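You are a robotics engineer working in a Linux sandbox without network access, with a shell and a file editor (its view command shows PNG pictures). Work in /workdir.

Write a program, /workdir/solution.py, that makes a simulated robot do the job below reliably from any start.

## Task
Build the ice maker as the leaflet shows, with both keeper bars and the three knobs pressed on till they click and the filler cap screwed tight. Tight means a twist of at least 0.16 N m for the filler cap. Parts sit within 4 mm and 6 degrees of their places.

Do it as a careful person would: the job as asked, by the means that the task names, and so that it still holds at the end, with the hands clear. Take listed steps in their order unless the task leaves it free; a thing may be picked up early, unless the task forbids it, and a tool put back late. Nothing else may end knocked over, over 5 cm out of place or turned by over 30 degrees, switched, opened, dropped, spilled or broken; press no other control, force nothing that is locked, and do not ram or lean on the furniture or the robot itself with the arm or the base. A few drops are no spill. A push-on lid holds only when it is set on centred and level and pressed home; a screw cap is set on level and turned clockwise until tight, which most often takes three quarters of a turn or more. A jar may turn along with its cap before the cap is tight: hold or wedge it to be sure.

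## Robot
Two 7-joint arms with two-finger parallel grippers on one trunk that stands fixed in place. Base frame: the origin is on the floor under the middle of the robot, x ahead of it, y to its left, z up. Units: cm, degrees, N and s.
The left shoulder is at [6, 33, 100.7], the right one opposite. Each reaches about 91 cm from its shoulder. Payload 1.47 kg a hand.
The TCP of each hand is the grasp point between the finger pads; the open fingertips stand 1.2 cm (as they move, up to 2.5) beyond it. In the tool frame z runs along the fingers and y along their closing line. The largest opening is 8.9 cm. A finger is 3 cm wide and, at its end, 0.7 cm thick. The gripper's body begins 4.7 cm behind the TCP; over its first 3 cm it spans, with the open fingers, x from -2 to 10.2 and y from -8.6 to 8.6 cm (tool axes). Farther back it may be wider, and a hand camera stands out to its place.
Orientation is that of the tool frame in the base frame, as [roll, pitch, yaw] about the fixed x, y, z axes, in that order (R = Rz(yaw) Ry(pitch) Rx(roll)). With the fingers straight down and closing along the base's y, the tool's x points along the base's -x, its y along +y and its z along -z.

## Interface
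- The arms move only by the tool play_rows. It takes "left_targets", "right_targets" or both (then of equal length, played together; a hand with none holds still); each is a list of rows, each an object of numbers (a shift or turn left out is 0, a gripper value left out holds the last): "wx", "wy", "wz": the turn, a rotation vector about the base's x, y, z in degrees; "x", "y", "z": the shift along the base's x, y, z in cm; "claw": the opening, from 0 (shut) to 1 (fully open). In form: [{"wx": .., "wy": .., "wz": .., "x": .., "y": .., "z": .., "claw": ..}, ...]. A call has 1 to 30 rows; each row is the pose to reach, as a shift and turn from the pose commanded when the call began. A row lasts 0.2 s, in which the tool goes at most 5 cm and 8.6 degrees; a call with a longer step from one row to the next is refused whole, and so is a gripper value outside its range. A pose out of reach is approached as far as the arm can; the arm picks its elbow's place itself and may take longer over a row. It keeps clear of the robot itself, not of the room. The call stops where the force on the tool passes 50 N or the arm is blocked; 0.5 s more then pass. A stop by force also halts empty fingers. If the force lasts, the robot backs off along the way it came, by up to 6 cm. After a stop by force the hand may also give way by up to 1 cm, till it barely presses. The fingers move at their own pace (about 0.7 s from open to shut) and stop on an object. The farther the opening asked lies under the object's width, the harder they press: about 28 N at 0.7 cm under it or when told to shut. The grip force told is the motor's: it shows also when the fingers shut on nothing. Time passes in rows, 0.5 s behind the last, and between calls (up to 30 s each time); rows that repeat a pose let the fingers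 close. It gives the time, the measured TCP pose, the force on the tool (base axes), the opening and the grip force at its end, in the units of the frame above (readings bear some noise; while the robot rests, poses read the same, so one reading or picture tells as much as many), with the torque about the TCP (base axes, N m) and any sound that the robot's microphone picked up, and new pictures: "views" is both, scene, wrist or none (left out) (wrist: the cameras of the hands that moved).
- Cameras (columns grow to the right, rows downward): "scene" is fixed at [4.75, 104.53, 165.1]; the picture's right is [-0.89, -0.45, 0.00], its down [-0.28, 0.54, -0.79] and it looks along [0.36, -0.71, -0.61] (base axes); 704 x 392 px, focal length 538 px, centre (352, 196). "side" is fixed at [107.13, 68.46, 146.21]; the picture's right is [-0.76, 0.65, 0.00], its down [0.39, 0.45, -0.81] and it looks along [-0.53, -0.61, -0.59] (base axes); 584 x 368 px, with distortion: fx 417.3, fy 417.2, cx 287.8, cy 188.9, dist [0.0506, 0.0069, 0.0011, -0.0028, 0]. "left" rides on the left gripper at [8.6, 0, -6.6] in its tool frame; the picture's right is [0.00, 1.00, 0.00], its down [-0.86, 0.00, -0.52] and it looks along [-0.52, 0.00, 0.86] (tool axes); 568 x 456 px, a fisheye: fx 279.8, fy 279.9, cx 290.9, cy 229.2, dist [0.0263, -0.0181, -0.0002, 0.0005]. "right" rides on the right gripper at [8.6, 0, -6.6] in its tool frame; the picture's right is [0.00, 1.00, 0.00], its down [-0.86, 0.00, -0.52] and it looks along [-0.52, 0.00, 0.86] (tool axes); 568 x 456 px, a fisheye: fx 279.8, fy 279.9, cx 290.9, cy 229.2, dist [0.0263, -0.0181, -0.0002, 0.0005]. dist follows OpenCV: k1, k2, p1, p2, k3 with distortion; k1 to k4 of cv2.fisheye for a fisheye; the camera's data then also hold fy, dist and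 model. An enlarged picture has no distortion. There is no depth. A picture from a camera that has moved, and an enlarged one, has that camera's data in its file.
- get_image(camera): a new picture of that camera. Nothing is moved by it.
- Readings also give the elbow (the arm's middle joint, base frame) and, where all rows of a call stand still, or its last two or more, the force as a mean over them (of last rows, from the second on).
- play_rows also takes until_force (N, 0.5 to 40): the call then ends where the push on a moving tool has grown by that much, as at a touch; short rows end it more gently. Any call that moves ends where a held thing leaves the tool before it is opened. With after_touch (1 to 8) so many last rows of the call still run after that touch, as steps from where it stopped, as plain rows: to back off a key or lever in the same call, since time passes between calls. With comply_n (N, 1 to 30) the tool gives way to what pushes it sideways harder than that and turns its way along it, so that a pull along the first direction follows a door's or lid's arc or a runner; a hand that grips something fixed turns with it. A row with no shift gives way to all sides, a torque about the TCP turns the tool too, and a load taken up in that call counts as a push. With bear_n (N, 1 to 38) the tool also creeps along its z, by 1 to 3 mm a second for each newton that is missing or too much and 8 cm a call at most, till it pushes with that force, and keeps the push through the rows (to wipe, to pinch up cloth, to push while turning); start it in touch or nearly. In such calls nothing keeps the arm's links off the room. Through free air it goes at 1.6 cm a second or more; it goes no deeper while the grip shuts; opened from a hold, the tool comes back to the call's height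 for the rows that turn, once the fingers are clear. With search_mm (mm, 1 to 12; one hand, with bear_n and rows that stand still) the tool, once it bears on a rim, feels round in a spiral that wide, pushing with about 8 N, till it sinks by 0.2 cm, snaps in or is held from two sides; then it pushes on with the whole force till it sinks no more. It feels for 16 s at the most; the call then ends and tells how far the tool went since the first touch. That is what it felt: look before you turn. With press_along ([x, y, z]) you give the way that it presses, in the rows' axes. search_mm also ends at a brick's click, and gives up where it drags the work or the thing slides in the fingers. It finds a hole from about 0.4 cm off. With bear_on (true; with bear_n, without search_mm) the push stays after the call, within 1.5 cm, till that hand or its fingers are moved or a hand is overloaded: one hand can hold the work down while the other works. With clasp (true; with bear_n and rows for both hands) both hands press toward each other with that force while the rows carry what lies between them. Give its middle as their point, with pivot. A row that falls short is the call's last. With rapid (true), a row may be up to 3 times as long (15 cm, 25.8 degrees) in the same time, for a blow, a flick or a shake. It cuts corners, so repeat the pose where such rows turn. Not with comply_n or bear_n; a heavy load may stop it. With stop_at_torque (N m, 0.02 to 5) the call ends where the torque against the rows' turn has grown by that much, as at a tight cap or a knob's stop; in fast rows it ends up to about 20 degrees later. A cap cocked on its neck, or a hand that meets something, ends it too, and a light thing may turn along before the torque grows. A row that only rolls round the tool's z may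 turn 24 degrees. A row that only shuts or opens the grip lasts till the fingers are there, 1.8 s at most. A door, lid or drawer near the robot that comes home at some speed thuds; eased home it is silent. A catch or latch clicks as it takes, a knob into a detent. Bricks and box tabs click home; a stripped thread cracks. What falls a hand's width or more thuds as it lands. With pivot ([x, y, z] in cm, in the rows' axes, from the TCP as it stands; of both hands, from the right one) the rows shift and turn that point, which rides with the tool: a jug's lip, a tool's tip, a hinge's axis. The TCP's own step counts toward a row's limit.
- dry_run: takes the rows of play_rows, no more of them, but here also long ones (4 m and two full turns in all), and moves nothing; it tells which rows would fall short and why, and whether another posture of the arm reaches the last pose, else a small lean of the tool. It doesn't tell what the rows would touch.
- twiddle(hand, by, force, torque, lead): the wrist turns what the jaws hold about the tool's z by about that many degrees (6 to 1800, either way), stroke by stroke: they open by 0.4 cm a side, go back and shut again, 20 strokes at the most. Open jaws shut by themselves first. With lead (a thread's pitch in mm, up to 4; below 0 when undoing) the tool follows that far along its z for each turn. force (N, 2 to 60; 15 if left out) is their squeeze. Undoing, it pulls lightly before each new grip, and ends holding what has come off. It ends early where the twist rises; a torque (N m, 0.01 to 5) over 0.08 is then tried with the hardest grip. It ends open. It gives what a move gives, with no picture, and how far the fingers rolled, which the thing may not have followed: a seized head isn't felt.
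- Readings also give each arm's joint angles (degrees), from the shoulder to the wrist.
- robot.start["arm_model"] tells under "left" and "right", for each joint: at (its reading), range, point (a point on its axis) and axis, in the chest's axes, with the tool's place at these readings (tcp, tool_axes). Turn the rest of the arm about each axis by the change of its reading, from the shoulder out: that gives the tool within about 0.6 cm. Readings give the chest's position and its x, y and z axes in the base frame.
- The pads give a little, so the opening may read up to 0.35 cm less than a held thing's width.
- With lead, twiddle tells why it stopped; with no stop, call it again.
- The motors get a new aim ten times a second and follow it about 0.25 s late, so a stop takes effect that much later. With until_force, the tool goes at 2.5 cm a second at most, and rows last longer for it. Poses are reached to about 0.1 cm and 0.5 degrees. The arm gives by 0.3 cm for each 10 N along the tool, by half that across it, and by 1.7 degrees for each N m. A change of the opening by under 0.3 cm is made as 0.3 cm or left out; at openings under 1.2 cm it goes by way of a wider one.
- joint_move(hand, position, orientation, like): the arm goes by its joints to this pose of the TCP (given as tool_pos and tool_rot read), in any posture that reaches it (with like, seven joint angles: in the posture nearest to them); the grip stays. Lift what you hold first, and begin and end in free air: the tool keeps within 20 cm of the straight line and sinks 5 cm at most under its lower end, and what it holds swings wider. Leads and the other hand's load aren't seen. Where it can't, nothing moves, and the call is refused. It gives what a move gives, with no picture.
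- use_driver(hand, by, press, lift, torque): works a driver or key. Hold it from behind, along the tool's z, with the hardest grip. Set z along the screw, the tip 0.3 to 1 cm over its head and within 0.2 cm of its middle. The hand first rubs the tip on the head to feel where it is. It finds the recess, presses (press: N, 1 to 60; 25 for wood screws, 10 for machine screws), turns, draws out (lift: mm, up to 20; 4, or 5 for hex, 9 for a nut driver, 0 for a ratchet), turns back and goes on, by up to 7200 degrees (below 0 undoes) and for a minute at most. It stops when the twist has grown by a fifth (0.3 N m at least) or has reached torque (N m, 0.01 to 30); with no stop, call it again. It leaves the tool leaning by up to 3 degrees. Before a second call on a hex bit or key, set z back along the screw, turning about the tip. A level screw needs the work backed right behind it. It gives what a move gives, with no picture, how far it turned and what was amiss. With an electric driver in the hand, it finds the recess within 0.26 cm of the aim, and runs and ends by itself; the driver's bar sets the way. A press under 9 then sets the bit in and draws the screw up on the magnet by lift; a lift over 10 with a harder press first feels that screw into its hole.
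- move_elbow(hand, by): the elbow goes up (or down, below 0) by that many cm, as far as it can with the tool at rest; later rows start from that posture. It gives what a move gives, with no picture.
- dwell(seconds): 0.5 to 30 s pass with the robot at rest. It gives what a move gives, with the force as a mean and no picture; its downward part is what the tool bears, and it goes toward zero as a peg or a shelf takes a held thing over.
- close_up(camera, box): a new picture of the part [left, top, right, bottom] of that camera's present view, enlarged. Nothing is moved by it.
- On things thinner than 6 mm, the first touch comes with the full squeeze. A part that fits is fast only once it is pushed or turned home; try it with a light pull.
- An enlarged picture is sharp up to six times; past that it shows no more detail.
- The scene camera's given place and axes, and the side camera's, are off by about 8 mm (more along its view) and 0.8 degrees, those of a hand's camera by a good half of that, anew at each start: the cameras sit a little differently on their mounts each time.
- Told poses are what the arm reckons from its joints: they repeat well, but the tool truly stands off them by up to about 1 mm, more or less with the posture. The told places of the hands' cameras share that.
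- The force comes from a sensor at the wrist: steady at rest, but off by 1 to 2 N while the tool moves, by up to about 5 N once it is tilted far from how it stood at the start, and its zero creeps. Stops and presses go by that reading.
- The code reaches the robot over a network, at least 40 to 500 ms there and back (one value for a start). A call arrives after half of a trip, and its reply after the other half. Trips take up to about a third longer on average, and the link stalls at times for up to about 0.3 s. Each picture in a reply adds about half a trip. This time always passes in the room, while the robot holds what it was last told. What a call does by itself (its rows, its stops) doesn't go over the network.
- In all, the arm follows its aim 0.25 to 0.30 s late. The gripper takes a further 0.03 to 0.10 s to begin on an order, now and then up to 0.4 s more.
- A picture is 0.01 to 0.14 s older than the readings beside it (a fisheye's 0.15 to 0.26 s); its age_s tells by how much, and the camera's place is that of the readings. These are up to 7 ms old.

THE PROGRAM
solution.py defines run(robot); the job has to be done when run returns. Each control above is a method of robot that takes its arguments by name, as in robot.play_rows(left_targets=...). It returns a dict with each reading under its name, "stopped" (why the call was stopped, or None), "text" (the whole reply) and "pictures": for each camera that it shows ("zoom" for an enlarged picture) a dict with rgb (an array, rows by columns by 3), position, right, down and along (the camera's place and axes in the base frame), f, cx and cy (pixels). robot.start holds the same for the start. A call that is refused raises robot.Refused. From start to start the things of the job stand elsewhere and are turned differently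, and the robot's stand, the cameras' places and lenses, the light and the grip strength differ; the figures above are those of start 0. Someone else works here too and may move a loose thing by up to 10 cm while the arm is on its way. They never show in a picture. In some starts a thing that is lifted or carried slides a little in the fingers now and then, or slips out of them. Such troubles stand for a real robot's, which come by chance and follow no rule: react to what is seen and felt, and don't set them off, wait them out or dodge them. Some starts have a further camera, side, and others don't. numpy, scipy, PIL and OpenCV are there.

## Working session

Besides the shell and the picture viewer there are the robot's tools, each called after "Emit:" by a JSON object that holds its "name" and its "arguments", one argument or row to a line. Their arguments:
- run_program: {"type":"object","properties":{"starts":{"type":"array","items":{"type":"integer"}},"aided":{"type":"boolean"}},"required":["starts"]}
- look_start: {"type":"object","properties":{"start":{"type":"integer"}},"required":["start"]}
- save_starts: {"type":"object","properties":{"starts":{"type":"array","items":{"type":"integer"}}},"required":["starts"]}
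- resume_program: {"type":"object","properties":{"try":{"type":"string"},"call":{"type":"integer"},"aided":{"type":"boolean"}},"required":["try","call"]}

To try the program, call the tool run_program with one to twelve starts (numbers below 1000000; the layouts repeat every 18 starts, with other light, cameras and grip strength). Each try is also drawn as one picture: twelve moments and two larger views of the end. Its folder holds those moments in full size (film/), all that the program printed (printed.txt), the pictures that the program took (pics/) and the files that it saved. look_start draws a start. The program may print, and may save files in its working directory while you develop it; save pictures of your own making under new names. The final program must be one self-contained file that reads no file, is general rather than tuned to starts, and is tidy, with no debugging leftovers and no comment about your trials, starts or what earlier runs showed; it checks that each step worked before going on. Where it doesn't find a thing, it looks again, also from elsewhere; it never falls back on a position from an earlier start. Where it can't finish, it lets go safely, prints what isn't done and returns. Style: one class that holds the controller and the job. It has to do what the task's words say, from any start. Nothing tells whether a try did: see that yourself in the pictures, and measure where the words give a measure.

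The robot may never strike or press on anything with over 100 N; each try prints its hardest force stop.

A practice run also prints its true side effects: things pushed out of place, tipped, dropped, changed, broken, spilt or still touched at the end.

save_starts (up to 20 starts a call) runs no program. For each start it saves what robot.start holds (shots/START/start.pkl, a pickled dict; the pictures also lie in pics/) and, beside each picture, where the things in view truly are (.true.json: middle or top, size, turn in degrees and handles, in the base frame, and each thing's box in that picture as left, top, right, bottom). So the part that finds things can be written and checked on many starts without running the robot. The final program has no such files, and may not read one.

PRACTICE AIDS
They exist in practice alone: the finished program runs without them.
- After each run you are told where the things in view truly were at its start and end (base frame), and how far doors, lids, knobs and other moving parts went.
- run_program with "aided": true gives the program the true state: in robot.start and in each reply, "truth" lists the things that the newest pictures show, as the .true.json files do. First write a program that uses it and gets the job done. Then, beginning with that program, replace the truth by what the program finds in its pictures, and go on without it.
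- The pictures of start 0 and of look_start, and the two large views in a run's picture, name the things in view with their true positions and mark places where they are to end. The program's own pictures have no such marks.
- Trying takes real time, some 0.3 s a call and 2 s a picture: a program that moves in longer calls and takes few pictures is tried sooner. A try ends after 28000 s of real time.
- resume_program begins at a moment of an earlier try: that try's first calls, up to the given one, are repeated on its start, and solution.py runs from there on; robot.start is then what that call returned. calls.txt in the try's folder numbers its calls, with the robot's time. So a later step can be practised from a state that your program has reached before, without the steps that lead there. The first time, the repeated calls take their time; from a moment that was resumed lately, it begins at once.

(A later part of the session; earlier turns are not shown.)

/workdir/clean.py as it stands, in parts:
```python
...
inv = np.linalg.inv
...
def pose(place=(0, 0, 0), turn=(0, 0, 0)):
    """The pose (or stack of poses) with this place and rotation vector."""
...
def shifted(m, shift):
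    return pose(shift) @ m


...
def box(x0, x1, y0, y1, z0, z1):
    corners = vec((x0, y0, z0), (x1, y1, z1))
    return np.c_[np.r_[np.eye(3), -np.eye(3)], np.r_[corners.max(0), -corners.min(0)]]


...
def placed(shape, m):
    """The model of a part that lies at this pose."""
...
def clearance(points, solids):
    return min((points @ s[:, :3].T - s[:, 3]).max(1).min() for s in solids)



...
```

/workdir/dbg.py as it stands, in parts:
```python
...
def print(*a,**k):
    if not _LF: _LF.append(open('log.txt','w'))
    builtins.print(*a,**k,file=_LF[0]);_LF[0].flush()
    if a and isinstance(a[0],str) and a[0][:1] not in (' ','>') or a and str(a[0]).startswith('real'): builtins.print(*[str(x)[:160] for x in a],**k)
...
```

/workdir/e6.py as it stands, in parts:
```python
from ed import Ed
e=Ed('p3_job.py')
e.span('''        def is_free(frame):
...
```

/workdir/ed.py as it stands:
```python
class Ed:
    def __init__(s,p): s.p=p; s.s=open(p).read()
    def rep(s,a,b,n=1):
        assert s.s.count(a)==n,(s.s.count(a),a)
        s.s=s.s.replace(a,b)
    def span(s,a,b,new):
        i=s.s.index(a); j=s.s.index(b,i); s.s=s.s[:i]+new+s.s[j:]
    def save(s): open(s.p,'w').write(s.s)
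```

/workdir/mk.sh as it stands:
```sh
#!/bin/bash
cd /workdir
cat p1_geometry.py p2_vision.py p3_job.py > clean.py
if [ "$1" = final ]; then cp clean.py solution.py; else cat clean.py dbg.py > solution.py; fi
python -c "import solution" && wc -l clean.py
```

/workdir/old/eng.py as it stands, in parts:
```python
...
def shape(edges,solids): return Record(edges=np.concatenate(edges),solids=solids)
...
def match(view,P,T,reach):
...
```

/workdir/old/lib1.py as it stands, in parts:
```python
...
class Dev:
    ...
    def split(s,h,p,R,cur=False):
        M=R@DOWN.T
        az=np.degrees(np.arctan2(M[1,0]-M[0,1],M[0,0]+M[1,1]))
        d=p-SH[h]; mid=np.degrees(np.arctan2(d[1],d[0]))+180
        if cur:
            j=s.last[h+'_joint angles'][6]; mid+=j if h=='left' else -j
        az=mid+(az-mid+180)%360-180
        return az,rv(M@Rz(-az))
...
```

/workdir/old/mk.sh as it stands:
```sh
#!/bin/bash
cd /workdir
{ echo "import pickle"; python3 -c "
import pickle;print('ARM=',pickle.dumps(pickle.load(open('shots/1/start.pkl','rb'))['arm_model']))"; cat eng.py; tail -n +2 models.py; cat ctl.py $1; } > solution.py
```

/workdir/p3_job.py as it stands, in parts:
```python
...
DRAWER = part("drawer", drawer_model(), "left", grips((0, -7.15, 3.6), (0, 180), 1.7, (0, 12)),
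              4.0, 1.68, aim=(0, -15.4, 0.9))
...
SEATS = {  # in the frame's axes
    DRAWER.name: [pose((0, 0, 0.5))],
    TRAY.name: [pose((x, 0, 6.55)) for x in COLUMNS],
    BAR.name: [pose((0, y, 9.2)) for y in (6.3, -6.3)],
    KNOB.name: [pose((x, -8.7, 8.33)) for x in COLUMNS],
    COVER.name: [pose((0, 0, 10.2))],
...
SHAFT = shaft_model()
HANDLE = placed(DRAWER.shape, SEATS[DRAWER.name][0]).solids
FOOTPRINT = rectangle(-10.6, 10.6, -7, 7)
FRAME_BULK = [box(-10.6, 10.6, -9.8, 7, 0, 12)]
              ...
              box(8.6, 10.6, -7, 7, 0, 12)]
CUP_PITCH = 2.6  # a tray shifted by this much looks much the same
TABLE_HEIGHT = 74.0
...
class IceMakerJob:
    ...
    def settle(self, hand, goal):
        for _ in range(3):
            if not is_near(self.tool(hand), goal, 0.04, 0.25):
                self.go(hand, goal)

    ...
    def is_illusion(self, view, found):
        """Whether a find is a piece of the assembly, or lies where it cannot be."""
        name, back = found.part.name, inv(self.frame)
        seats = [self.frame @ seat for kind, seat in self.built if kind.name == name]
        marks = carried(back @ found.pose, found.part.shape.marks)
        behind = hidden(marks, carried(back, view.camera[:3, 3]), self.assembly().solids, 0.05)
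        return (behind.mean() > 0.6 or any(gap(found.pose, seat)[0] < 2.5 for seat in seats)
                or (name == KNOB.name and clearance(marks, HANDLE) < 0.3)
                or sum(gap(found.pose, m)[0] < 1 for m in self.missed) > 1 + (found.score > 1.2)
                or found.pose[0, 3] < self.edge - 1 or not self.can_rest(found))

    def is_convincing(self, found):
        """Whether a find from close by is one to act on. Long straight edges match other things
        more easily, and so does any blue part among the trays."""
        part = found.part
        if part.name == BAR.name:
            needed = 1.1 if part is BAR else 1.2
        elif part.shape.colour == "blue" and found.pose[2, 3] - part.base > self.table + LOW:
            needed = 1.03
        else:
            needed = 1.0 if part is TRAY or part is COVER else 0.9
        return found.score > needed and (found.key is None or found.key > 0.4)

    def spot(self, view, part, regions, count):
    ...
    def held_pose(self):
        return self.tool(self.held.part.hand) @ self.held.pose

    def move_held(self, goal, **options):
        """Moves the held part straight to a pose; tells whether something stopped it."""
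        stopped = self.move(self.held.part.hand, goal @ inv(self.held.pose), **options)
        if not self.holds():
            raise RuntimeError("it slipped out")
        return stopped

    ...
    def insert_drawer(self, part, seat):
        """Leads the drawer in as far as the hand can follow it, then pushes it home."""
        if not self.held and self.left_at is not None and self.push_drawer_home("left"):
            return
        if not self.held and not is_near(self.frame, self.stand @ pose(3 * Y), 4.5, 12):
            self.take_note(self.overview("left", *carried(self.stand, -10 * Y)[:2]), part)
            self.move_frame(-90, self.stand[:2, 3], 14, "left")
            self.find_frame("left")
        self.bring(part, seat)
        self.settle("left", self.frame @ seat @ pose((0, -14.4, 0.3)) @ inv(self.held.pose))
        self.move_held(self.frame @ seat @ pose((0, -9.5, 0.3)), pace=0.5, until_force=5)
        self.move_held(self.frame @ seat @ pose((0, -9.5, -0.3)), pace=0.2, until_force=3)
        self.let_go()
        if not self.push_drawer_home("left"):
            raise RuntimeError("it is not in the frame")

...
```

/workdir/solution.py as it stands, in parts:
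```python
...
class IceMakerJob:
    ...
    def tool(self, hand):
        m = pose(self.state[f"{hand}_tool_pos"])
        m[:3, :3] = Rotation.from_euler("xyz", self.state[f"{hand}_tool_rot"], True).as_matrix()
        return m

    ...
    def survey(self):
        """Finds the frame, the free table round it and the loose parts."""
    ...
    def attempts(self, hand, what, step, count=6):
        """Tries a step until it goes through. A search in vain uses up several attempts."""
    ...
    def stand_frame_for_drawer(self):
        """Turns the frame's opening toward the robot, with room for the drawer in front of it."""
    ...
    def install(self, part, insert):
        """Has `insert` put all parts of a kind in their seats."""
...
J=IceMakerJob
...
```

View /tmp/a.png

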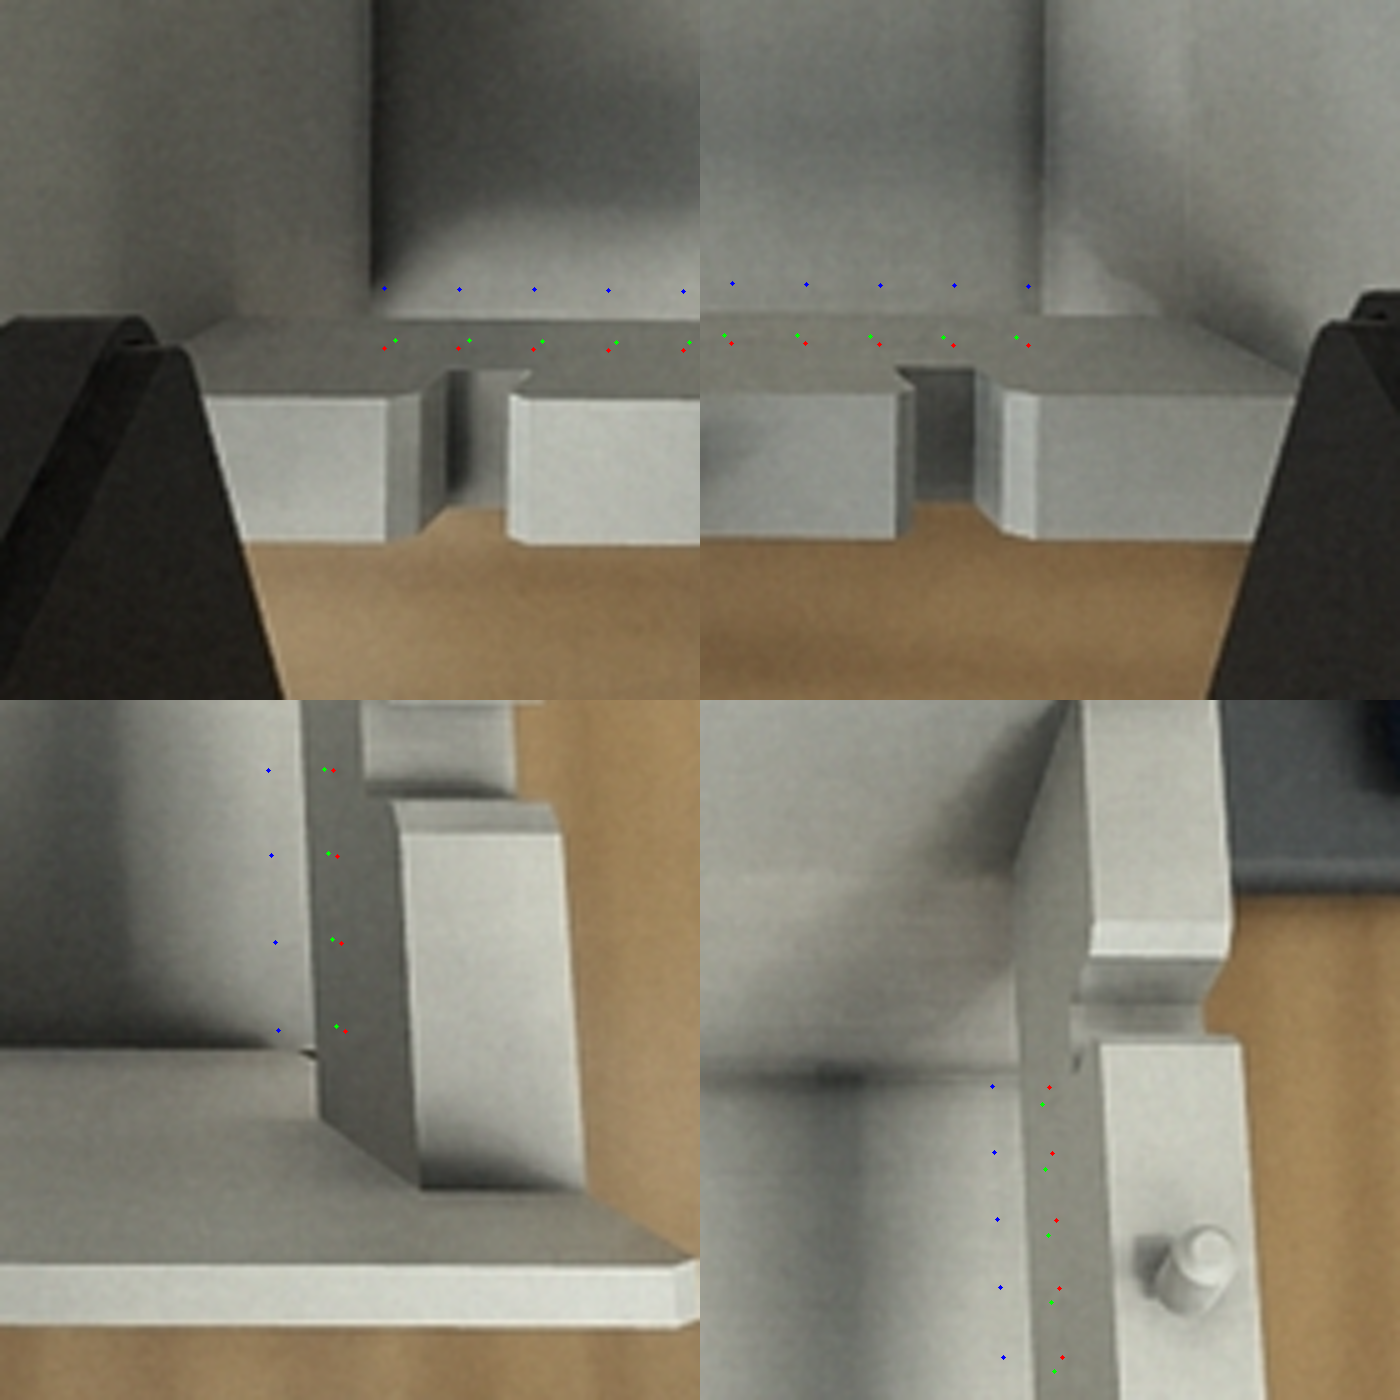

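```bash
cd /workdir && python - <<'E'
import cv2,numpy as np
ims=[cv2.imread(f'runs/031_start{s}/f{n:03d}.jpg') for s,n in((149,9),(149,10))]
ims=[cv2.resize(i,(900,int(i.shape[0]*900/i.shape[1]))) for i in ims]
h=max(i.shape[0] for i in ims);ims=[np.pad(i,((0,h-i.shape[0]),(0,0),(0,0))) for i in ims]
cv2.imwrite('/tmp/a.png',np.hstack(ims))
E
sed -n 158,215p runs/031_start149/log.txt | grep -v "^   c" | cut -c1-200; for d in runs/029_* runs/03[01]_*; do grep -A8 "^> examine drawer" $d/log.txt | grep -m1 "fit#" | sed -E 's/.*(a0\.[0-9]+ n[0-9]+ t[-0-9.]+ k[^ ]+ s[0-9.]+)/\1/' ; done | sort -k4 | tr '\n' ';'
```

```text
    fit#36 drawer at [47.16, 35.65, 74.78] [-0.0, -0.0, -90.6] moved [-0.07, -0.14, -0.0] [-0.0, -0.1, -0.1] a0.72 n674 t1.00 k0.26 s1.04
> examine drawer [66.4, 34.9, 77.3, 90] [39.6, 8.9, 75.4, -90]
    REJECTED    fit#37 drawer at [68.14, 34.54, 78.52] [0.3, 0.5, 89.6] moved [1.7, -0.35, 1.25] [-0.1, 0.6, 0.1] a0.62 n618 t0.00 k0.31 s0.64
    REJECTED    fit#38 drawer at [66.87, 34.1, 77.31] [-0.4, -0.2, 89.6] moved [0.43, -0.79, 0.04] [-0.1, -0.2, 0.1] a0.41 n666 t0.00 k0.33 s0.42
  spot#39 [('drawer', [47.2, 35.6, 74.7], -91, 1.31)]
> examine drawer [47.2, 35.6, 74.7, -91] [39.6, 8.9, 75.4, -90]
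    fit#40 drawer at [47.18, 35.67, 74.73] [0.0, 0.1, -90.5] moved [-0.05, 0.03, 0.01] [0.9, 0.8, 0.2] a0.81 n686 t1.00 k0.9 s1.18
> aim [0.0, 0.0, 0.5, 0]
    fit#41 drawer at [39.48, 8.82, 75.46] [-0.6, 0.0, -90.3] moved [-0.09, -0.04, 0.06] [-0.5, 0.4, -0.1] a0.73 n356 t0.29 k0.5 s0.80
    fit#41 drawer at [39.55, 8.84, 75.65] [0.2, -0.3, -90.4] moved [-0.02, -0.01, 0.25] [-0.2, -0.3, -0.3] a0.73 n331 t0.26 k0.33 s0.81
    fit#41 drawer at [39.55, 8.84, 75.66] [0.2, -0.3, -90.4] moved [-0.02, -0.01, 0.26] [-0.2, -0.3, -0.3] a0.73 n332 t0.26 k0.39 s0.82
  HELD [0.14, -7.08, 3.66] [179.9, 0.4, 0.2]
> push_drawer_home 
    fit#42 asm at [55.02, 8.74, 73.97] [-0.0, 0.1, -90.3] moved [0.0, -0.01, -0.01] [0.1, 0.1, 0.1] a0.85 n978 t1.00 kNone s1.13
    fit#42 drawer at [56.05, 8.75, 74.62] [0.2, 0.3, -90.1] moved [1.03, 0.01, 0.13] [0.3, 0.1, 0.2] a0.39 n253 t0.00 k0.38 s0.39
    fit#42 drawer at [54.87, 8.73, 74.55] [1.2, -0.5, -90.1] moved [1.85, -0.02, 0.13] [0.5, -0.7, 0.2] a0.51 n378 t0.00 k0.02 s0.44
    fit#42 drawer at [51.81, 8.7, 74.44] [0.5, -0.5, -90.1] moved [0.79, -0.06, 0.09] [0.0, 0.1, 0.2] a0.33 n645 t0.00 k0.0 s0.32
    fit#42 drawer at [47.74, 8.7, 74.44] [2.1, -2.6, -91.0] moved [-1.27, -0.08, 0.16] [-0.3, -1.8, -0.8] a0.37 n650 t0.00 k0.78 s0.38
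    fit#42 drawer at [45.68, 8.73, 74.31] [2.3, -2.5, -90.9] moved [-1.34, -0.05, 0.1] [-0.1, -1.4, -0.7] a0.91 n597 t1.00 k1.0 s1.25
    fit#42 drawer at [45.67, 8.74, 74.32] [2.3, -2.5, -90.8] moved [0.65, -0.06, 0.17] [-0.1, -1.0, -0.6] a0.87 n599 t1.00 k1.0 s1.24
    fit#42 drawer at [44.89, 8.75, 74.29] [1.9, -2.6, -91.0] moved [1.87, -0.06, 0.21] [-0.4, -0.5, -0.7] a0.63 n499 t0.00 k0.3 s0.58
    fit#42 drawer at [42.11, 8.79, 74.16] [1.8, -2.8, -90.7] moved [1.09, -0.03, 0.14] [-0.6, -0.1, -0.4] a0.80 n315 t1.00 kNone s1.04
    fit#43 asm at [55.42, 8.72, 73.93] [0.0, 0.1, -90.7] moved [0.4, -0.03, -0.05] [0.0, 0.0, -0.4] a0.90 n975 t1.00 kNone s1.18
    fit#43 drawer at [55.54, 8.58, 74.5] [0.8, -0.9, -90.9] moved [0.12, -0.13, 0.02] [-0.1, -1.0, -0.2] a0.73 n366 t1.00 k1.0 s1.10
    fit#43 drawer at [55.15, 8.59, 74.52] [-0.2, 0.0, -90.9] moved [1.72, -0.15, 0.11] [-0.1, 0.6, -0.2] a0.79 n429 t1.00 k0.25 s1.06
    fit#43 drawer at [52.03, 8.7, 74.53] [-0.2, -0.1, -91.7] moved [0.61, -0.06, 0.18] [-0.2, 0.9, -1.0] a0.39 n642 t0.00 k0.25 s0.38
a0.82 n679 t1.00 k0.29 s1.14;a0.49 n690 t1.00 k0.32 s0.76;a0.87 n599 t1.00 k0.39 s1.18;a0.82 n640 t1.00 k0.7 s1.17;a0.89 n688 t1.00 k0.77 s1.23;a0.81 n631 t1.00 k0.78 s1.17;a0.85 n685 t1.00 k0.81 s1.17;a0.83 n675 t1.00 k0.83 s1.18;a0.82 n664 t1.00 k0.83 s1.19;a0.86 n578 t1.00 k0.83 s1.19;a0.86 n679 t1.00 k0.85 s1.23;a0.87 n682 t1.00 k0.85 s1.24;a0.78 n683 t1.00 k0.86 s1.15;a0.73 n671 t1.00 k0.89 s1.11;a0.74 n656 t1.00 k0.89 s1.11;a0.79 n682 t1.00 k0.89 s1.16;a0.80 n685 t1.00 k0.9 s1.17;a0.73 n682 t1.00 k0.93 s1.10;a0.83 n623 t1.00 k0.93 s1.21;a0.86 n667 t1.00 k0.93 s1.24;a0.79 n684 t1.00 k0.96 s1.16;a0.89 n688 t1.00 k0.96 s1.24;a0.80 n683 t1.00 k0.97 s1.18;a0.85 n675 t1.00 k0.97 s1.23;a0.89 n682 t1.00 k0.98 s1.27;a0.82 n688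 t1.00 k1.0 s1.19;a0.82 n680 t1.00 k1.0 s1.20;a0.82 n683 t1.00 k1.0 s1.20;a0.82 n682 t1.00 k1.0 s1.21;a0.83 n674 t1.00 k1.0 s1.21;a0.84 n692 t1.00 k1.0 s1.21;a0.87 n682 t1.00 k1.0 s1.26;a0.89 n624 t1.00 k1.0 s1.27;a0.90 n569 t1.00 k1.0 s1.27;
```

View /tmp/a.png

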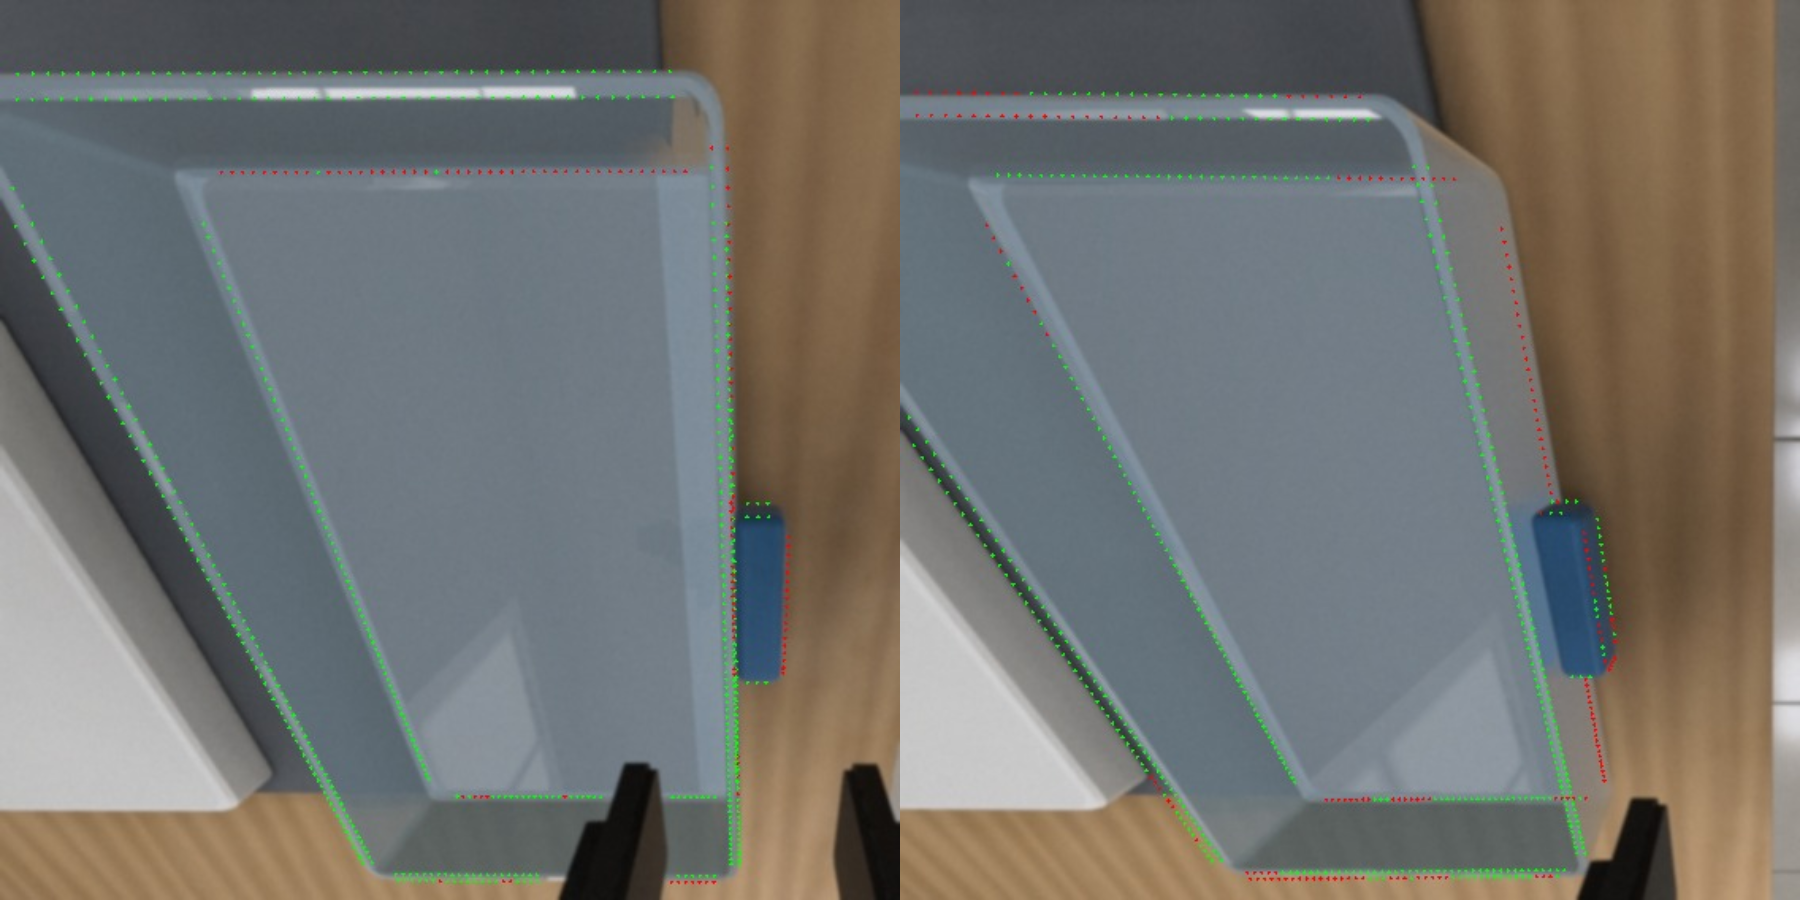

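```bash
cd /workdir && L=runs/031_start148/log.txt; n=$(grep -n "knob: stopped" $L | head -1 | cut -d: -f1); tail -n +$n $L | grep -E "^knob|^> examine|^    fit#[0-9]+ knob|MADE|HEMMED" | cut -c1-175 | head -60; grep "asm at" $L | tail -2 | cut -c1-100; grep -n -A14 "^def clearance" p1_geometry.py; grep -n -A16 "^def knob_model" p1_geometry.py
```

```text
knob: stopped in row 14 (right hand): the held thing left the tool; the commanded pose is now the measured one
> examine knob [50.6, 7.5, 78.6, 91] [45.6, 2.9, 82.3, 2]
    fit#45 knob at [50.38, 8.48, 78.48] [-0.0, 0.0, -178.4] moved [-0.27, 0.95, -0.07] [-1.2, 1.1, 90.2] a0.88 n42 t0.92 k1.0 s1.11
    fit#45 knob at [50.65, 8.49, 78.54] [0.0, -0.0, -178.3] moved [0.25, 0.46, -0.02] [-0.0, -0.0, 1.7] a0.95 n38 t0.84 k1.0 s1.15
    fit#45 knobDown at [50.44, 8.72, 78.55] [0.0, 0.0, -0.0] moved [0.04, 0.7, 0.28] [0.0, 0.0, -0.0] a0.60 n40 t0.92 kNone s0.68
    fit#47 knob at [50.62, 8.28, 78.5] [-0.4, 20.3, -177.1] moved [-0.03, -0.2, -0.04] [13.1, 0.4, 0.1] a0.92 n38 t0.83 k1.0 s1.05
knob: the fingers met something
> examine knob [50.7, 7.1, 79.5, 2] [45.6, 3.0, 82.3, 2]
    fit#51 knob at [50.18, 8.54, 79.41] [-2.9, -0.1, 1.9] moved [-0.02, 1.14, -0.05] [0.1, -4.6, -178.0] a0.74 n54 t0.83 kNone s0.88
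    fit#51 knobUp at [50.21, 8.14, 79.23] [-3.6, -13.8, 0.0] moved [0.02, -0.26, 0.06] [-3.6, -13.8, 0.0] a0.56 n45 t0.92 k0.5 s0.63
> examine knob [50.6, 7.5, 78.5, 91] [45.6, 3.0, 82.3, 2]
    fit#56 knobUp at [50.44, 8.76, 78.88] [-0.6, 9.2, -0.0] moved [0.29, 0.72, 0.62] [-0.6, 9.2, -0.0] a0.61 n44 t0.92 kNone s0.77
    fit#56 knobDown at [50.26, 8.74, 78.38] [0.0, -0.0, -0.0] moved [-0.14, 0.7, 0.11] [0.0, -0.0, -0.0] a0.59 n41 t0.92 kNone s0.67
> examine knob [48.3, -29.8, 75.8, 31] [45.6, 3.0, 82.3, 2]
knob: it is not to be seen
> examine knob [50.7, 7.3, 78.6, 0] [45.6, 2.9, 82.3, 2]
    fit#65 knob at [51.0, 6.89, 79.12] [-1.7, 44.2, -172.2] moved [0.08, 0.04, 0.23] [-1.7, 44.2, -172.2] a0.75 n69 t0.58 k1.0 s0.93
  MADE ROOM [50.71, 17.38, 74.01] 1.7
> examine knob [51.0, 6.9, 79.1, -178] [44.5, 4.9, 82.3, 2]
    fit#68 knob at [50.41, 7.83, 79.77] [-21.8, -53.2, 167.3] moved [-0.59, 0.95, 0.66] [6.7, -13.4, -8.9] a0.72 n76 t0.63 k1.0 s0.91
knob: stopped in row 3 (right hand): the held thing left the tool; the commanded pose is now the measured one
> examine knob [50.0, 10.9, 85.8, 91] [43.4, 7.3, 82.3, 0]
    fit#71 knob at [54.51, 11.29, 86.15] [0.0, 0.1, 179.3] moved [1.24, 0.6, 0.32] [-0.1, -0.1, -90.7] a0.94 n33 t0.83 kNone s1.04
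    fit#71 knobUp at [49.34, 11.32, 84.83] [6.2, -12.6, -0.0] moved [0.32, 0.38, -0.71] [6.2, -12.6, -0.0] a0.67 n64 t0.92 k0.81 s0.82
    fit#71 knobUp at [54.89, 11.28, 85.77] [3.6, 17.8, -0.0] moved [1.38, 0.59, 0.23] [3.6, 17.8, -0.0] a0.80 n40 t0.83 kNone s0.87
    fit#71 knobDown at [54.7, 11.3, 85.45] [2.8, 2.0, -0.0] moved [1.19, 0.61, -0.1] [2.8, 2.0, -0.0] a0.67 n51 t0.83 kNone s0.76
    fit#72 knob at [56.13, 10.51, 85.2] [0.1, -0.1, -90.8] moved [1.63, -0.78, -0.95] [-0.0, -0.0, 89.9] a0.82 n83 t1.00 kNone s0.95
    fit#72 knob at [56.12, 10.5, 85.23] [0.2, -0.2, -90.6] moved [0.11, 0.21, -0.92] [-0.0, -0.2, -0.6] a0.81 n83 t1.00 kNone s1.01
    fit#72 knob at [57.11, 14.63, 86.56] [3.7, -3.7, -90.2] moved [0.1, 0.84, 0.4] [0.0, -4.7, -0.3] a0.93 n43 t0.58 kNone s1.03
    fit#72 knobUp at [56.37, 10.48, 85.27] [10.5, -0.5, -0.0] moved [0.12, 0.19, -0.6] [10.5, -0.5, -0.0] a0.70 n74 t0.79 k0.5 s0.83
    fit#72 knobUp at [55.16, 15.42, 84.95] [-2.6, 2.4, 0.0] moved [-0.35, 0.88, -0.91] [-2.6, 2.4, 0.0] a0.78 n74 t0.58 k1.0 s0.89
    fit#72 knobDown at [56.37, 10.41, 85.57] [0.0, 0.0, -0.0] moved [0.37, 0.12, -0.3] [0.0, 0.0, -0.0] a0.54 n100 t0.79 kNone s0.65
    fit#72 knobDown at [55.16, 15.25, 83.79] [-13.2, -6.7, 0.0] moved [0.16, 0.71, -2.08] [-13.2, -6.7, 0.0] a0.82 n90 t0.58 kNone s0.94
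    fit#73 knob at [55.0, 10.61, 85.86] [-0.2, 7.1, -175.8] moved [0.49, -0.68, -0.29] [4.7, 0.1, 4.8] a0.63 n97 t0.94 k0.33 s0.83
    fit#73 knob at [56.32, 15.04, 85.98] [-14.3, -14.5, 85.4] moved [0.06, 1.25, -0.17] [0.1, -18.5, -3.7] a0.79 n62 t0.58 k1.0 s0.89
    fit#73 knobUp at [55.65, 10.55, 85.62] [-0.0, 0.0, -0.0] moved [0.14, 0.01, -0.24] [-0.0, 0.0, -0.0] a0.51 n104 t0.91 k0.56 s0.65
> examine knob [49.3, 6.1, 75.4, 83] [43.4, 7.3, 82.3, 0]
  HEMMED knob [-0.7, -13.6, 1.4] heading -127 lean 35
> examine knob [49.4, -29.6, 78.4, 27] [43.4, 7.3, 82.3, 0]
knob: it is not to be seen
    fit#37 asm at [51.58, 15.32, 73.95] [0.0, 0.0, 1.5] moved [0.01, -0.04, -0.06] [0.0, 0.0, -0.1] 
    fit#38 asm at [51.8, 15.42, 74.0] [-0.0, -0.0, 1.9] moved [0.22, 0.11, -0.01] [-0.0, -0.0, 0.4] 
328:def clearance(points, solids):
329-    return min((points @ s[:, :3].T - s[:, 3]).max(1).min() for s in solids)
330-
331-
332-
241:def knob_model():
242-    """Origin in the middle; the bore opens toward +y, and a seam runs round the other end."""
243-    edges = [rod((0, -0.6, 0), (0, 0.9, 0), 1.38, 0.12), ring((0, -1.1, 0), 1.18, Y)]
244-    edges += [ring((0, y, 0), 1.38, Y) for y in (-0.9, -0.48, 1.11)]
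245-    solids = [drum((0, -0.9, 0), (0, 1.11, 0), 1.38), drum((0, -1.1, 0), (0, 1.1, 0), 1.17)]
246-    return model(edges, solids, "blue", [ring((0, y, 0), 0.7, Y, 4) for y in (-0.5, 0.5)],
247-                 [ring((0, 1.11, 0), 0.61, Y, 16)], halo=2.2, is_busy=True)
248-
249-
250-def cover_model():
251-    """Origin in the middle of the skirt's lower edge."""
252-    edges = [rim(10.73, 7.13, 1.8, 0.6, (0.285,)), rim(11, 7.4, 0, 0.7),
253-             rod((0, 0, 2.3), (0, 0, 3.7), 2.1), ring((0, 0, 4), 2.09)]
254-    solids = [box(-11, 11, -7.4, 7.4, 0, 1.8), box(-10.73, 10.73, -7.13, 7.13, 0, 2.08),
255-              drum((0, 0, 2), (0, 0, 4), 2.09)]
256-    return model(edges, solids, "plain", [ring((0, 0, 2), 5.5, Z, 10)], [ring((0, 0, 4), 1.64)])
257-
```

```bash
cd /workdir && cat > ks.py <<'E'
import glob,re
for d in sorted(glob.glob('runs/02[2-9]_*')+glob.glob('runs/03[01]_*')):
    try: L=open(d+'/log.txt').read().split('\n')
    except: continue
    edge=[l.split()[1] for l in L if l.startswith('  edge')]
    for i,l in enumerate(L):
        if re.match(r'(knob|filler cap|strainer): .*(left the tool|slipped)',l) and 'emulated' not in l:
            c=[s for s in L[:i] if s.startswith('   c')][-1]
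            nxt=[s for s in L[i:] if s.startswith('> examine')][:1]
            print(d[5:],l.split(':')[0][:5],'edge',edge[0],re.search(r'r (\[.*?\] \[.*?\])',c)[1] if ' r [' in c else c[:60],'thud' if 'thud' in c else '', nxt and nxt[0].split('] [')[0][10:])
E
python ks.py
```

```text
022_start65 knob edge 44.0 [50.09, -14.0, 82.83] [-180.0, -0.1, 55.2]  knob [58.7, -5.7, 75.3, -24
023_start88 knob edge 29.0    c467 play_ l [42.71, 28.83, 83.12] [-179.9, 20.0, 90.3] F  knob [43.3, 8.4, 78.2, -180
023_start88 knob edge 29.0 [47.84, -6.49, 83.24] [179.6, 22.2, 29.0]  knob [46.4, -6.3, 75.9, 0
023_start96 knob edge 40.0 [59.65, -4.76, 85.29] [180.0, -25.0, 90.5]  knob [59.5, -2.6, 76.0, 0
025_start105 knob edge 29.5 [39.99, -12.35, 79.63] [179.3, -55.5, 30.5]  knob [40.7, -12.1, 76.2, -54
025_start105 knob edge 29.5 [42.12, -3.19, 82.94] [-179.9, -0.1, 78.3]  knob [44.8, 0.5, 75.4, 118
025_start105 knob edge 29.5 [42.04, -11.85, 83.07] [-179.9, 0.6, 24.6]  knob [41.8, -11.8, 76.4, -87
025_start105 knob edge 29.5 [42.25, -11.14, 82.85] [-179.8, 0.3, -1.7]  []
026_start105 knob edge 29.5 [44.12, -3.66, 82.89] [179.9, 0.0, 57.8]  knob [49.4, 0.3, 76.2, 174
026_start105 knob edge 29.5 [58.51, -17.72, 83.23] [179.9, -35.0, 15.1]  knob [61.1, -16.6, 76.2, 0
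027_start121 knob edge 28.0 [51.32, -6.26, 82.88] [-179.9, 0.1, 88.4]  knob [51.0, -2.2, 75.4, 172
028_start111 knob edge 34.0 [54.81, -3.66, 86.04] [179.9, -0.4, 90.3]  knob [54.5, -2.8, 75.4, 0
030_start131 knob edge 33.5    c301 play_ l [40.56, 23.43, 83.23] [-179.9, 20.0, 92.3] F  knob [41.0, 0.3, 75.4, 3
030_start131 knob edge 33.5 [50.69, -10.43, 83.2] [-179.8, -34.7, 48.4]  knob [53.2, 2.2, 75.4, 108
030_start140 knob edge 28.5 [39.95, -8.41, 82.85] [179.8, 0.1, 34.9]  knob [45.0, -8.2, 76.2, 107
031_start148 knob edge 39.0 [45.69, -4.2, 82.98] [180.0, -0.1, 64.7]  knob [50.6, 7.5, 78.6, 91
031_start148 knob edge 39.0 [50.0, 7.25, 87.81] [-164.7, 35.2, -88.5]  knob [50.0, 10.9, 85.8, 91
031_start149 strai edge 34.0 [44.66, -5.29, 85.5] [179.8, 0.1, 35.8]  strainer [44.1, -8.4, 74.8, 0
031_start156 knob edge 28.0 [38.5, -11.68, 82.9] [179.9, 0.5, 42.8]  knob [36.2, -26.8, 77.1, -91
031_start157 knob edge 29.5 [42.89, -10.7, 83.31] [-179.9, -25.1, 52.3]  knob [49.4, -4.8, 75.6, 0
```

```bash
cd /workdir && cp p3_job.py old/p3_job_031.py && python - <<'E'
from ed import Ed
e=Ed('p3_job.py')
e.rep('''HANDLE = placed(DRAWER.shape, SEATS[DRAWER.name][0]).solids
''','''DRAWER_FRONT = (placed(DRAWER.shape, SEATS[DRAWER.name][0]).solids
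                + [box(-10.6, 10.6, -9, -6, 3.3, 6)])
''')
e.rep('clearance(marks, HANDLE) < 0.3','clearance(marks, DRAWER_FRONT) < 0.3')
e.rep('''CUP_PITCH = 2.6''','''# Distances out and up from its seat at which the drawer goes under the beam, then over the sill.
LEAD_IN = (14.4, 0.25), (13.2, 0.25), (12.9, 0.55), (11.9, 0.55), (11.6, 0.3), (9.5, 0.3)
CUP_PITCH = 2.6''')
e.rep('''        return found.score > needed and (found.key is None or found.key > 0.4)
''','''        shows_handle = part is DRAWER and found.tint > 0.95
        return found.score > needed and (found.key is None or found.key > 0.4 or shows_handle)
''')
e.rep('''        self.settle("left", self.frame @ seat @ pose((0, -14.4, 0.3)) @ inv(self.held.pose))
        self.move_held(self.frame @ seat @ pose((0, -9.5, 0.3)), pace=0.5, until_force=5)
        self.move_held(self.frame @ seat @ pose((0, -9.5, -0.3)), pace=0.2, until_force=3)
''','''        path = [self.frame @ seat @ pose((0, -out, up)) for out, up in LEAD_IN]
        self.settle("left", path[0] @ inv(self.held.pose))
        for goal in path[1:]:
            if self.move_held(goal, pace=0.4, until_force=5):
                break
        self.move_held(shifted(self.held_pose(), -0.7 * Z), pace=0.2, until_force=3)
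''')
e.save()
E
sed -n 120,175p dbg.py
```

```text
        else: rel=pose([(u(12.6,13.5),u(-5,5),11),(u(-8,8),u(9,10),11)][self.rng.integers(2)],Z*u(-10,10))
        _carry(self,self.frame@rel);print('  DROP hemmed',_r((inv(self.frame)@self.held_pose())[:3,3]))
        self.set_opening(p.hand,p.width+2);self.move(p.hand,shifted(self.tool(p.hand),2*Z));self.set_opening(p.hand,0);self.held.pose=self.held.pose@pose(-2*Z)
        raise RuntimeError('it slipped out (emulated)')
    if p is not FRAME and up and self.drops.get(k,0)<(2 if p.is_long else 1) and self.rng.random()<P_DROP.get(p.name,0):
        self.drops[k]=self.drops.get(k,0)+1;DROP[:]=self.rng.uniform(LATE,1),min(1,(p.width+2)/FULL_OPENING)
    return _carry(self,*a)
J.carry=carry
_aim=J.aim;AIMED=set()
def aim(self,seat):
    p=self.held.part;k=(p.name,len(self.built));drop=k not in AIMED and p is not DRAWER and self.rng.random()<P_AIM.get(p.name,0);AIMED.add(k)
    if drop and self.rng.random()<.3: self.move_held(between(self.held_pose(),self.aim_pose(seat),self.rng.random()))
    else:
        _aim(self,seat)
        if drop: self.move_held(between(self.held_pose(),self.frame@seat@(pose(-1.8*Y) if p is KNOB else pose(2.2*Z)),self.rng.random()))
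    if drop:
        print('  DROP at aim',_r((inv(self.frame)@self.held_pose())[:3,3]));self.set_opening(p.hand,p.width+2);self.move(p.hand,shifted(self.tool(p.hand),4*Z));self.set_opening(p.hand,0);self.held.pose=self.held.pose@pose(-4*Z)
        raise RuntimeError('it slipped out (emulated)')
    if p is KNOB and KNOB_OFF:
        o=self.rng.normal(size=3)*KNOB_OFF*vec(1,0,1);print('  KNOB_OFF',_r(o));self.held.pose=self.held.pose@pose(o)
J.aim=aim
_grasp=J.grasp;FLIPPED=set()
def grasp(self,part,lying,grip):
    if TUMBLE and (part is FALLEN[2] or part is FALLEN[4]) and part.name not in FLIPPED:
        FLIPPED.add(part.name);print('  FLIPPING')
        part,lying,grip=self.plan_grip(part,lying@pose(turn=Z*180),None)
    return _grasp(self,part,lying,grip)
J.grasp=grasp
def run(robot):
    t=time.time();job=J(Proxy(robot))
    try: job.run()
    finally:
        for v in PICS: _flush(v)
        pickle.dump(LOG,open('views.pkl','wb'))
        print('real %.0f s, cpu %.0f s, pictures %d, calls %d, %d MB'%(time.time()-t,time.process_time(),CNT[0],job.robot.n,__import__('resource').getrusage(0).ru_maxrss//1024))
```

```bash
cd /workdir && ./mk.sh && cat > hook_drawer.py <<'E'

import zlib
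ERR=[]
_aim2=J.aim
def aim2(self,seat):
    _aim2(self,seat)
    if ERR:
        e=ERR[zlib.crc32(self.robot.start['pictures']['scene']['rgb'].tobytes())%len(ERR)]
        print('INJECT true-believed',e);self.held.pose=inv(self.tool('left'))@shifted(self.held_pose(),-e*Z)
J.aim=aim2
def _stop(self): raise RuntimeError('drawer stage only')
J.stand_frame_for_parts=_stop
J.run=lambda self: self.attempts('left','x',lambda:0) or [self.survey(),self.stand_frame_for_drawer(),self.install(DRAWER,self.insert_drawer)]
E
cat hook_drawer.py >> solution.py && python -c "import solution"
```

```text
1962 clean.py
```

Emit:
{"name": "run_program", "arguments": {
  "starts": [152,154],
  "aided": true
}}

```text
start 152: the program ran to its end; ended at 154 s after 75 calls; force stops 0; side effects: none; picture: runs/032_start152/film.png
truly, at the start (base frame, cm): ice maker frame middle [60.6, 9.5, 80.0], turned 94.0 degrees; ice drawer middle [52.9, 41.2, 77.0], turned 175.0 degrees; ice tray middle [68.1, -9.2, 76.5], turned -90.0 degrees; ice tray middle [68.1, -18.0, 76.5], turned -90.0 degrees; ice tray middle [68.2, -26.8, 76.5], turned -90.0 degrees; ice maker cover middle [71.6, 38.4, 76.8], turned -95.0 degrees; water strainer middle [46.5, -23.0, 76.3], turned -90.0 degrees; keeper bar middle [56.6, -18.0, 75.4], turned -90.0 degrees; keeper bar middle [52.4, -18.0, 75.4], turned -90.0 degrees; twist knob middle [46.2, -6.2, 76.2], turned -90.0 degrees; twist knob middle [46.2, -11.8, 76.2], turned -90.0 degrees; twist knob middle [46.2, -17.4, 76.2], turned -90.0 degrees; filler cap middle [46.5, -29.4, 76.3], turned -90.0 degrees; ice maker parts board middle [60.0, -18.0, 74.5], turned -90.0 degrees; ice maker top board middle [62.7, 39.2, 74.4],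 turned -95.0 degrees
truly, at the end (base frame, cm): ice maker frame middle [60.0, 9.0, 80.0], turned -91.0 degrees; ice drawer middle [59.3, 9.0, 76.7], turned -91.0 degrees; ice tray middle [68.1, -9.2, 76.5], turned -90.0 degrees; ice tray middle [68.1, -18.0, 76.5], turned -90.0 degrees; ice tray middle [68.2, -26.8, 76.5], turned -90.0 degrees; ice maker cover middle [71.6, 38.4, 76.8], turned -95.0 degrees; water strainer middle [46.5, -23.0, 76.3], turned -90.0 degrees; keeper bar middle [56.6, -18.0, 75.4], turned -90.0 degrees; keeper bar middle [52.4, -18.0, 75.4], turned -90.0 degrees; twist knob middle [46.2, -6.2, 76.2], turned -90.0 degrees; twist knob middle [46.2, -11.8, 76.2], turned -90.0 degrees; twist knob middle [46.2, -17.4, 76.2], turned -90.0 degrees; filler cap middle [46.5, -29.4, 76.3], turned -90.0 degrees; ice maker parts board middle [60.0, -18.0, 74.5], turned -90.0 degrees; ice maker top board middle [62.7, 39.2, 74.4], turned -95.0 degrees
real 293 s, cpu 15 s, pictures 12, calls 75, 200 MB

start 154: the program ran to its end; ended at 192 s after 107 calls; force stops 0; side effects: none; picture: runs/032_start154/film.png
truly, at the start (base frame, cm): ice maker frame middle [66.9, 12.3, 80.0], turned -85.0 degrees; ice drawer middle [54.0, 41.9, 77.0], turned 83.0 degrees; ice tray middle [71.4, -9.0, 76.5], turned -87.0 degrees; ice tray middle [71.9, -17.8, 76.5], turned -87.0 degrees; ice tray middle [72.4, -26.5, 76.5], turned -87.0 degrees; ice maker cover middle [74.8, 37.3, 76.8], turned -89.0 degrees; water strainer middle [50.6, -23.9, 76.3], turned -87.0 degrees; keeper bar middle [60.4, -18.4, 75.4], turned -87.0 degrees; keeper bar middle [56.2, -18.6, 75.4], turned -87.0 degrees; twist knob middle [49.4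, -7.2, 76.2], turned -87.0 degrees; twist knob middle [49.7, -12.8, 76.2], turned -87.0 degrees; twist knob middle [50.0, -18.4, 76.2], turned -87.0 degrees; filler cap middle [50.9, -30.3, 76.3], turned -87.0 degrees
truly, at the end (base frame, cm): ice maker frame middle [64.5, 9.0, 80.0], turned -90.0 degrees; ice drawer middle [63.8, 9.0, 76.7], turned -90.0 degrees; ice tray middle [71.4, -9.0, 76.5], turned -87.0 degrees; ice tray middle [71.9, -17.8, 76.5], turned -87.0 degrees; ice tray middle [72.4, -26.5, 76.5], turned -87.0 degrees; ice maker cover middle [74.8, 37.3, 76.8], turned -89.0 degrees; water strainer middle [50.6, -23.9, 76.3], turned -87.0 degrees; keeper bar middle [60.4, -18.4, 75.4], turned -87.0 degrees; keeper bar middle [56.2, -18.6, 75.4], turned -87.0 degrees; twist knob middle [49.4, -7.2, 76.2], turned -87.0 degrees; twist knob middle [49.7, -12.8, 76.2], turned -87.0 degrees; twist knob middle [50.0, -18.4, 76.2], turned -87.0 degrees; filler cap middle [50.9, -30.3, 76.3], turned -87.0 degrees; ice maker parts board middle [63.8, -18.2, 74.5], turned -87.0 degrees; ice maker top board middle [65.8, 40.2, 74.4], turned -100.0 degrees
real 374 s, cpu 18 s, pictures 17, calls 107, 210 MB
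```

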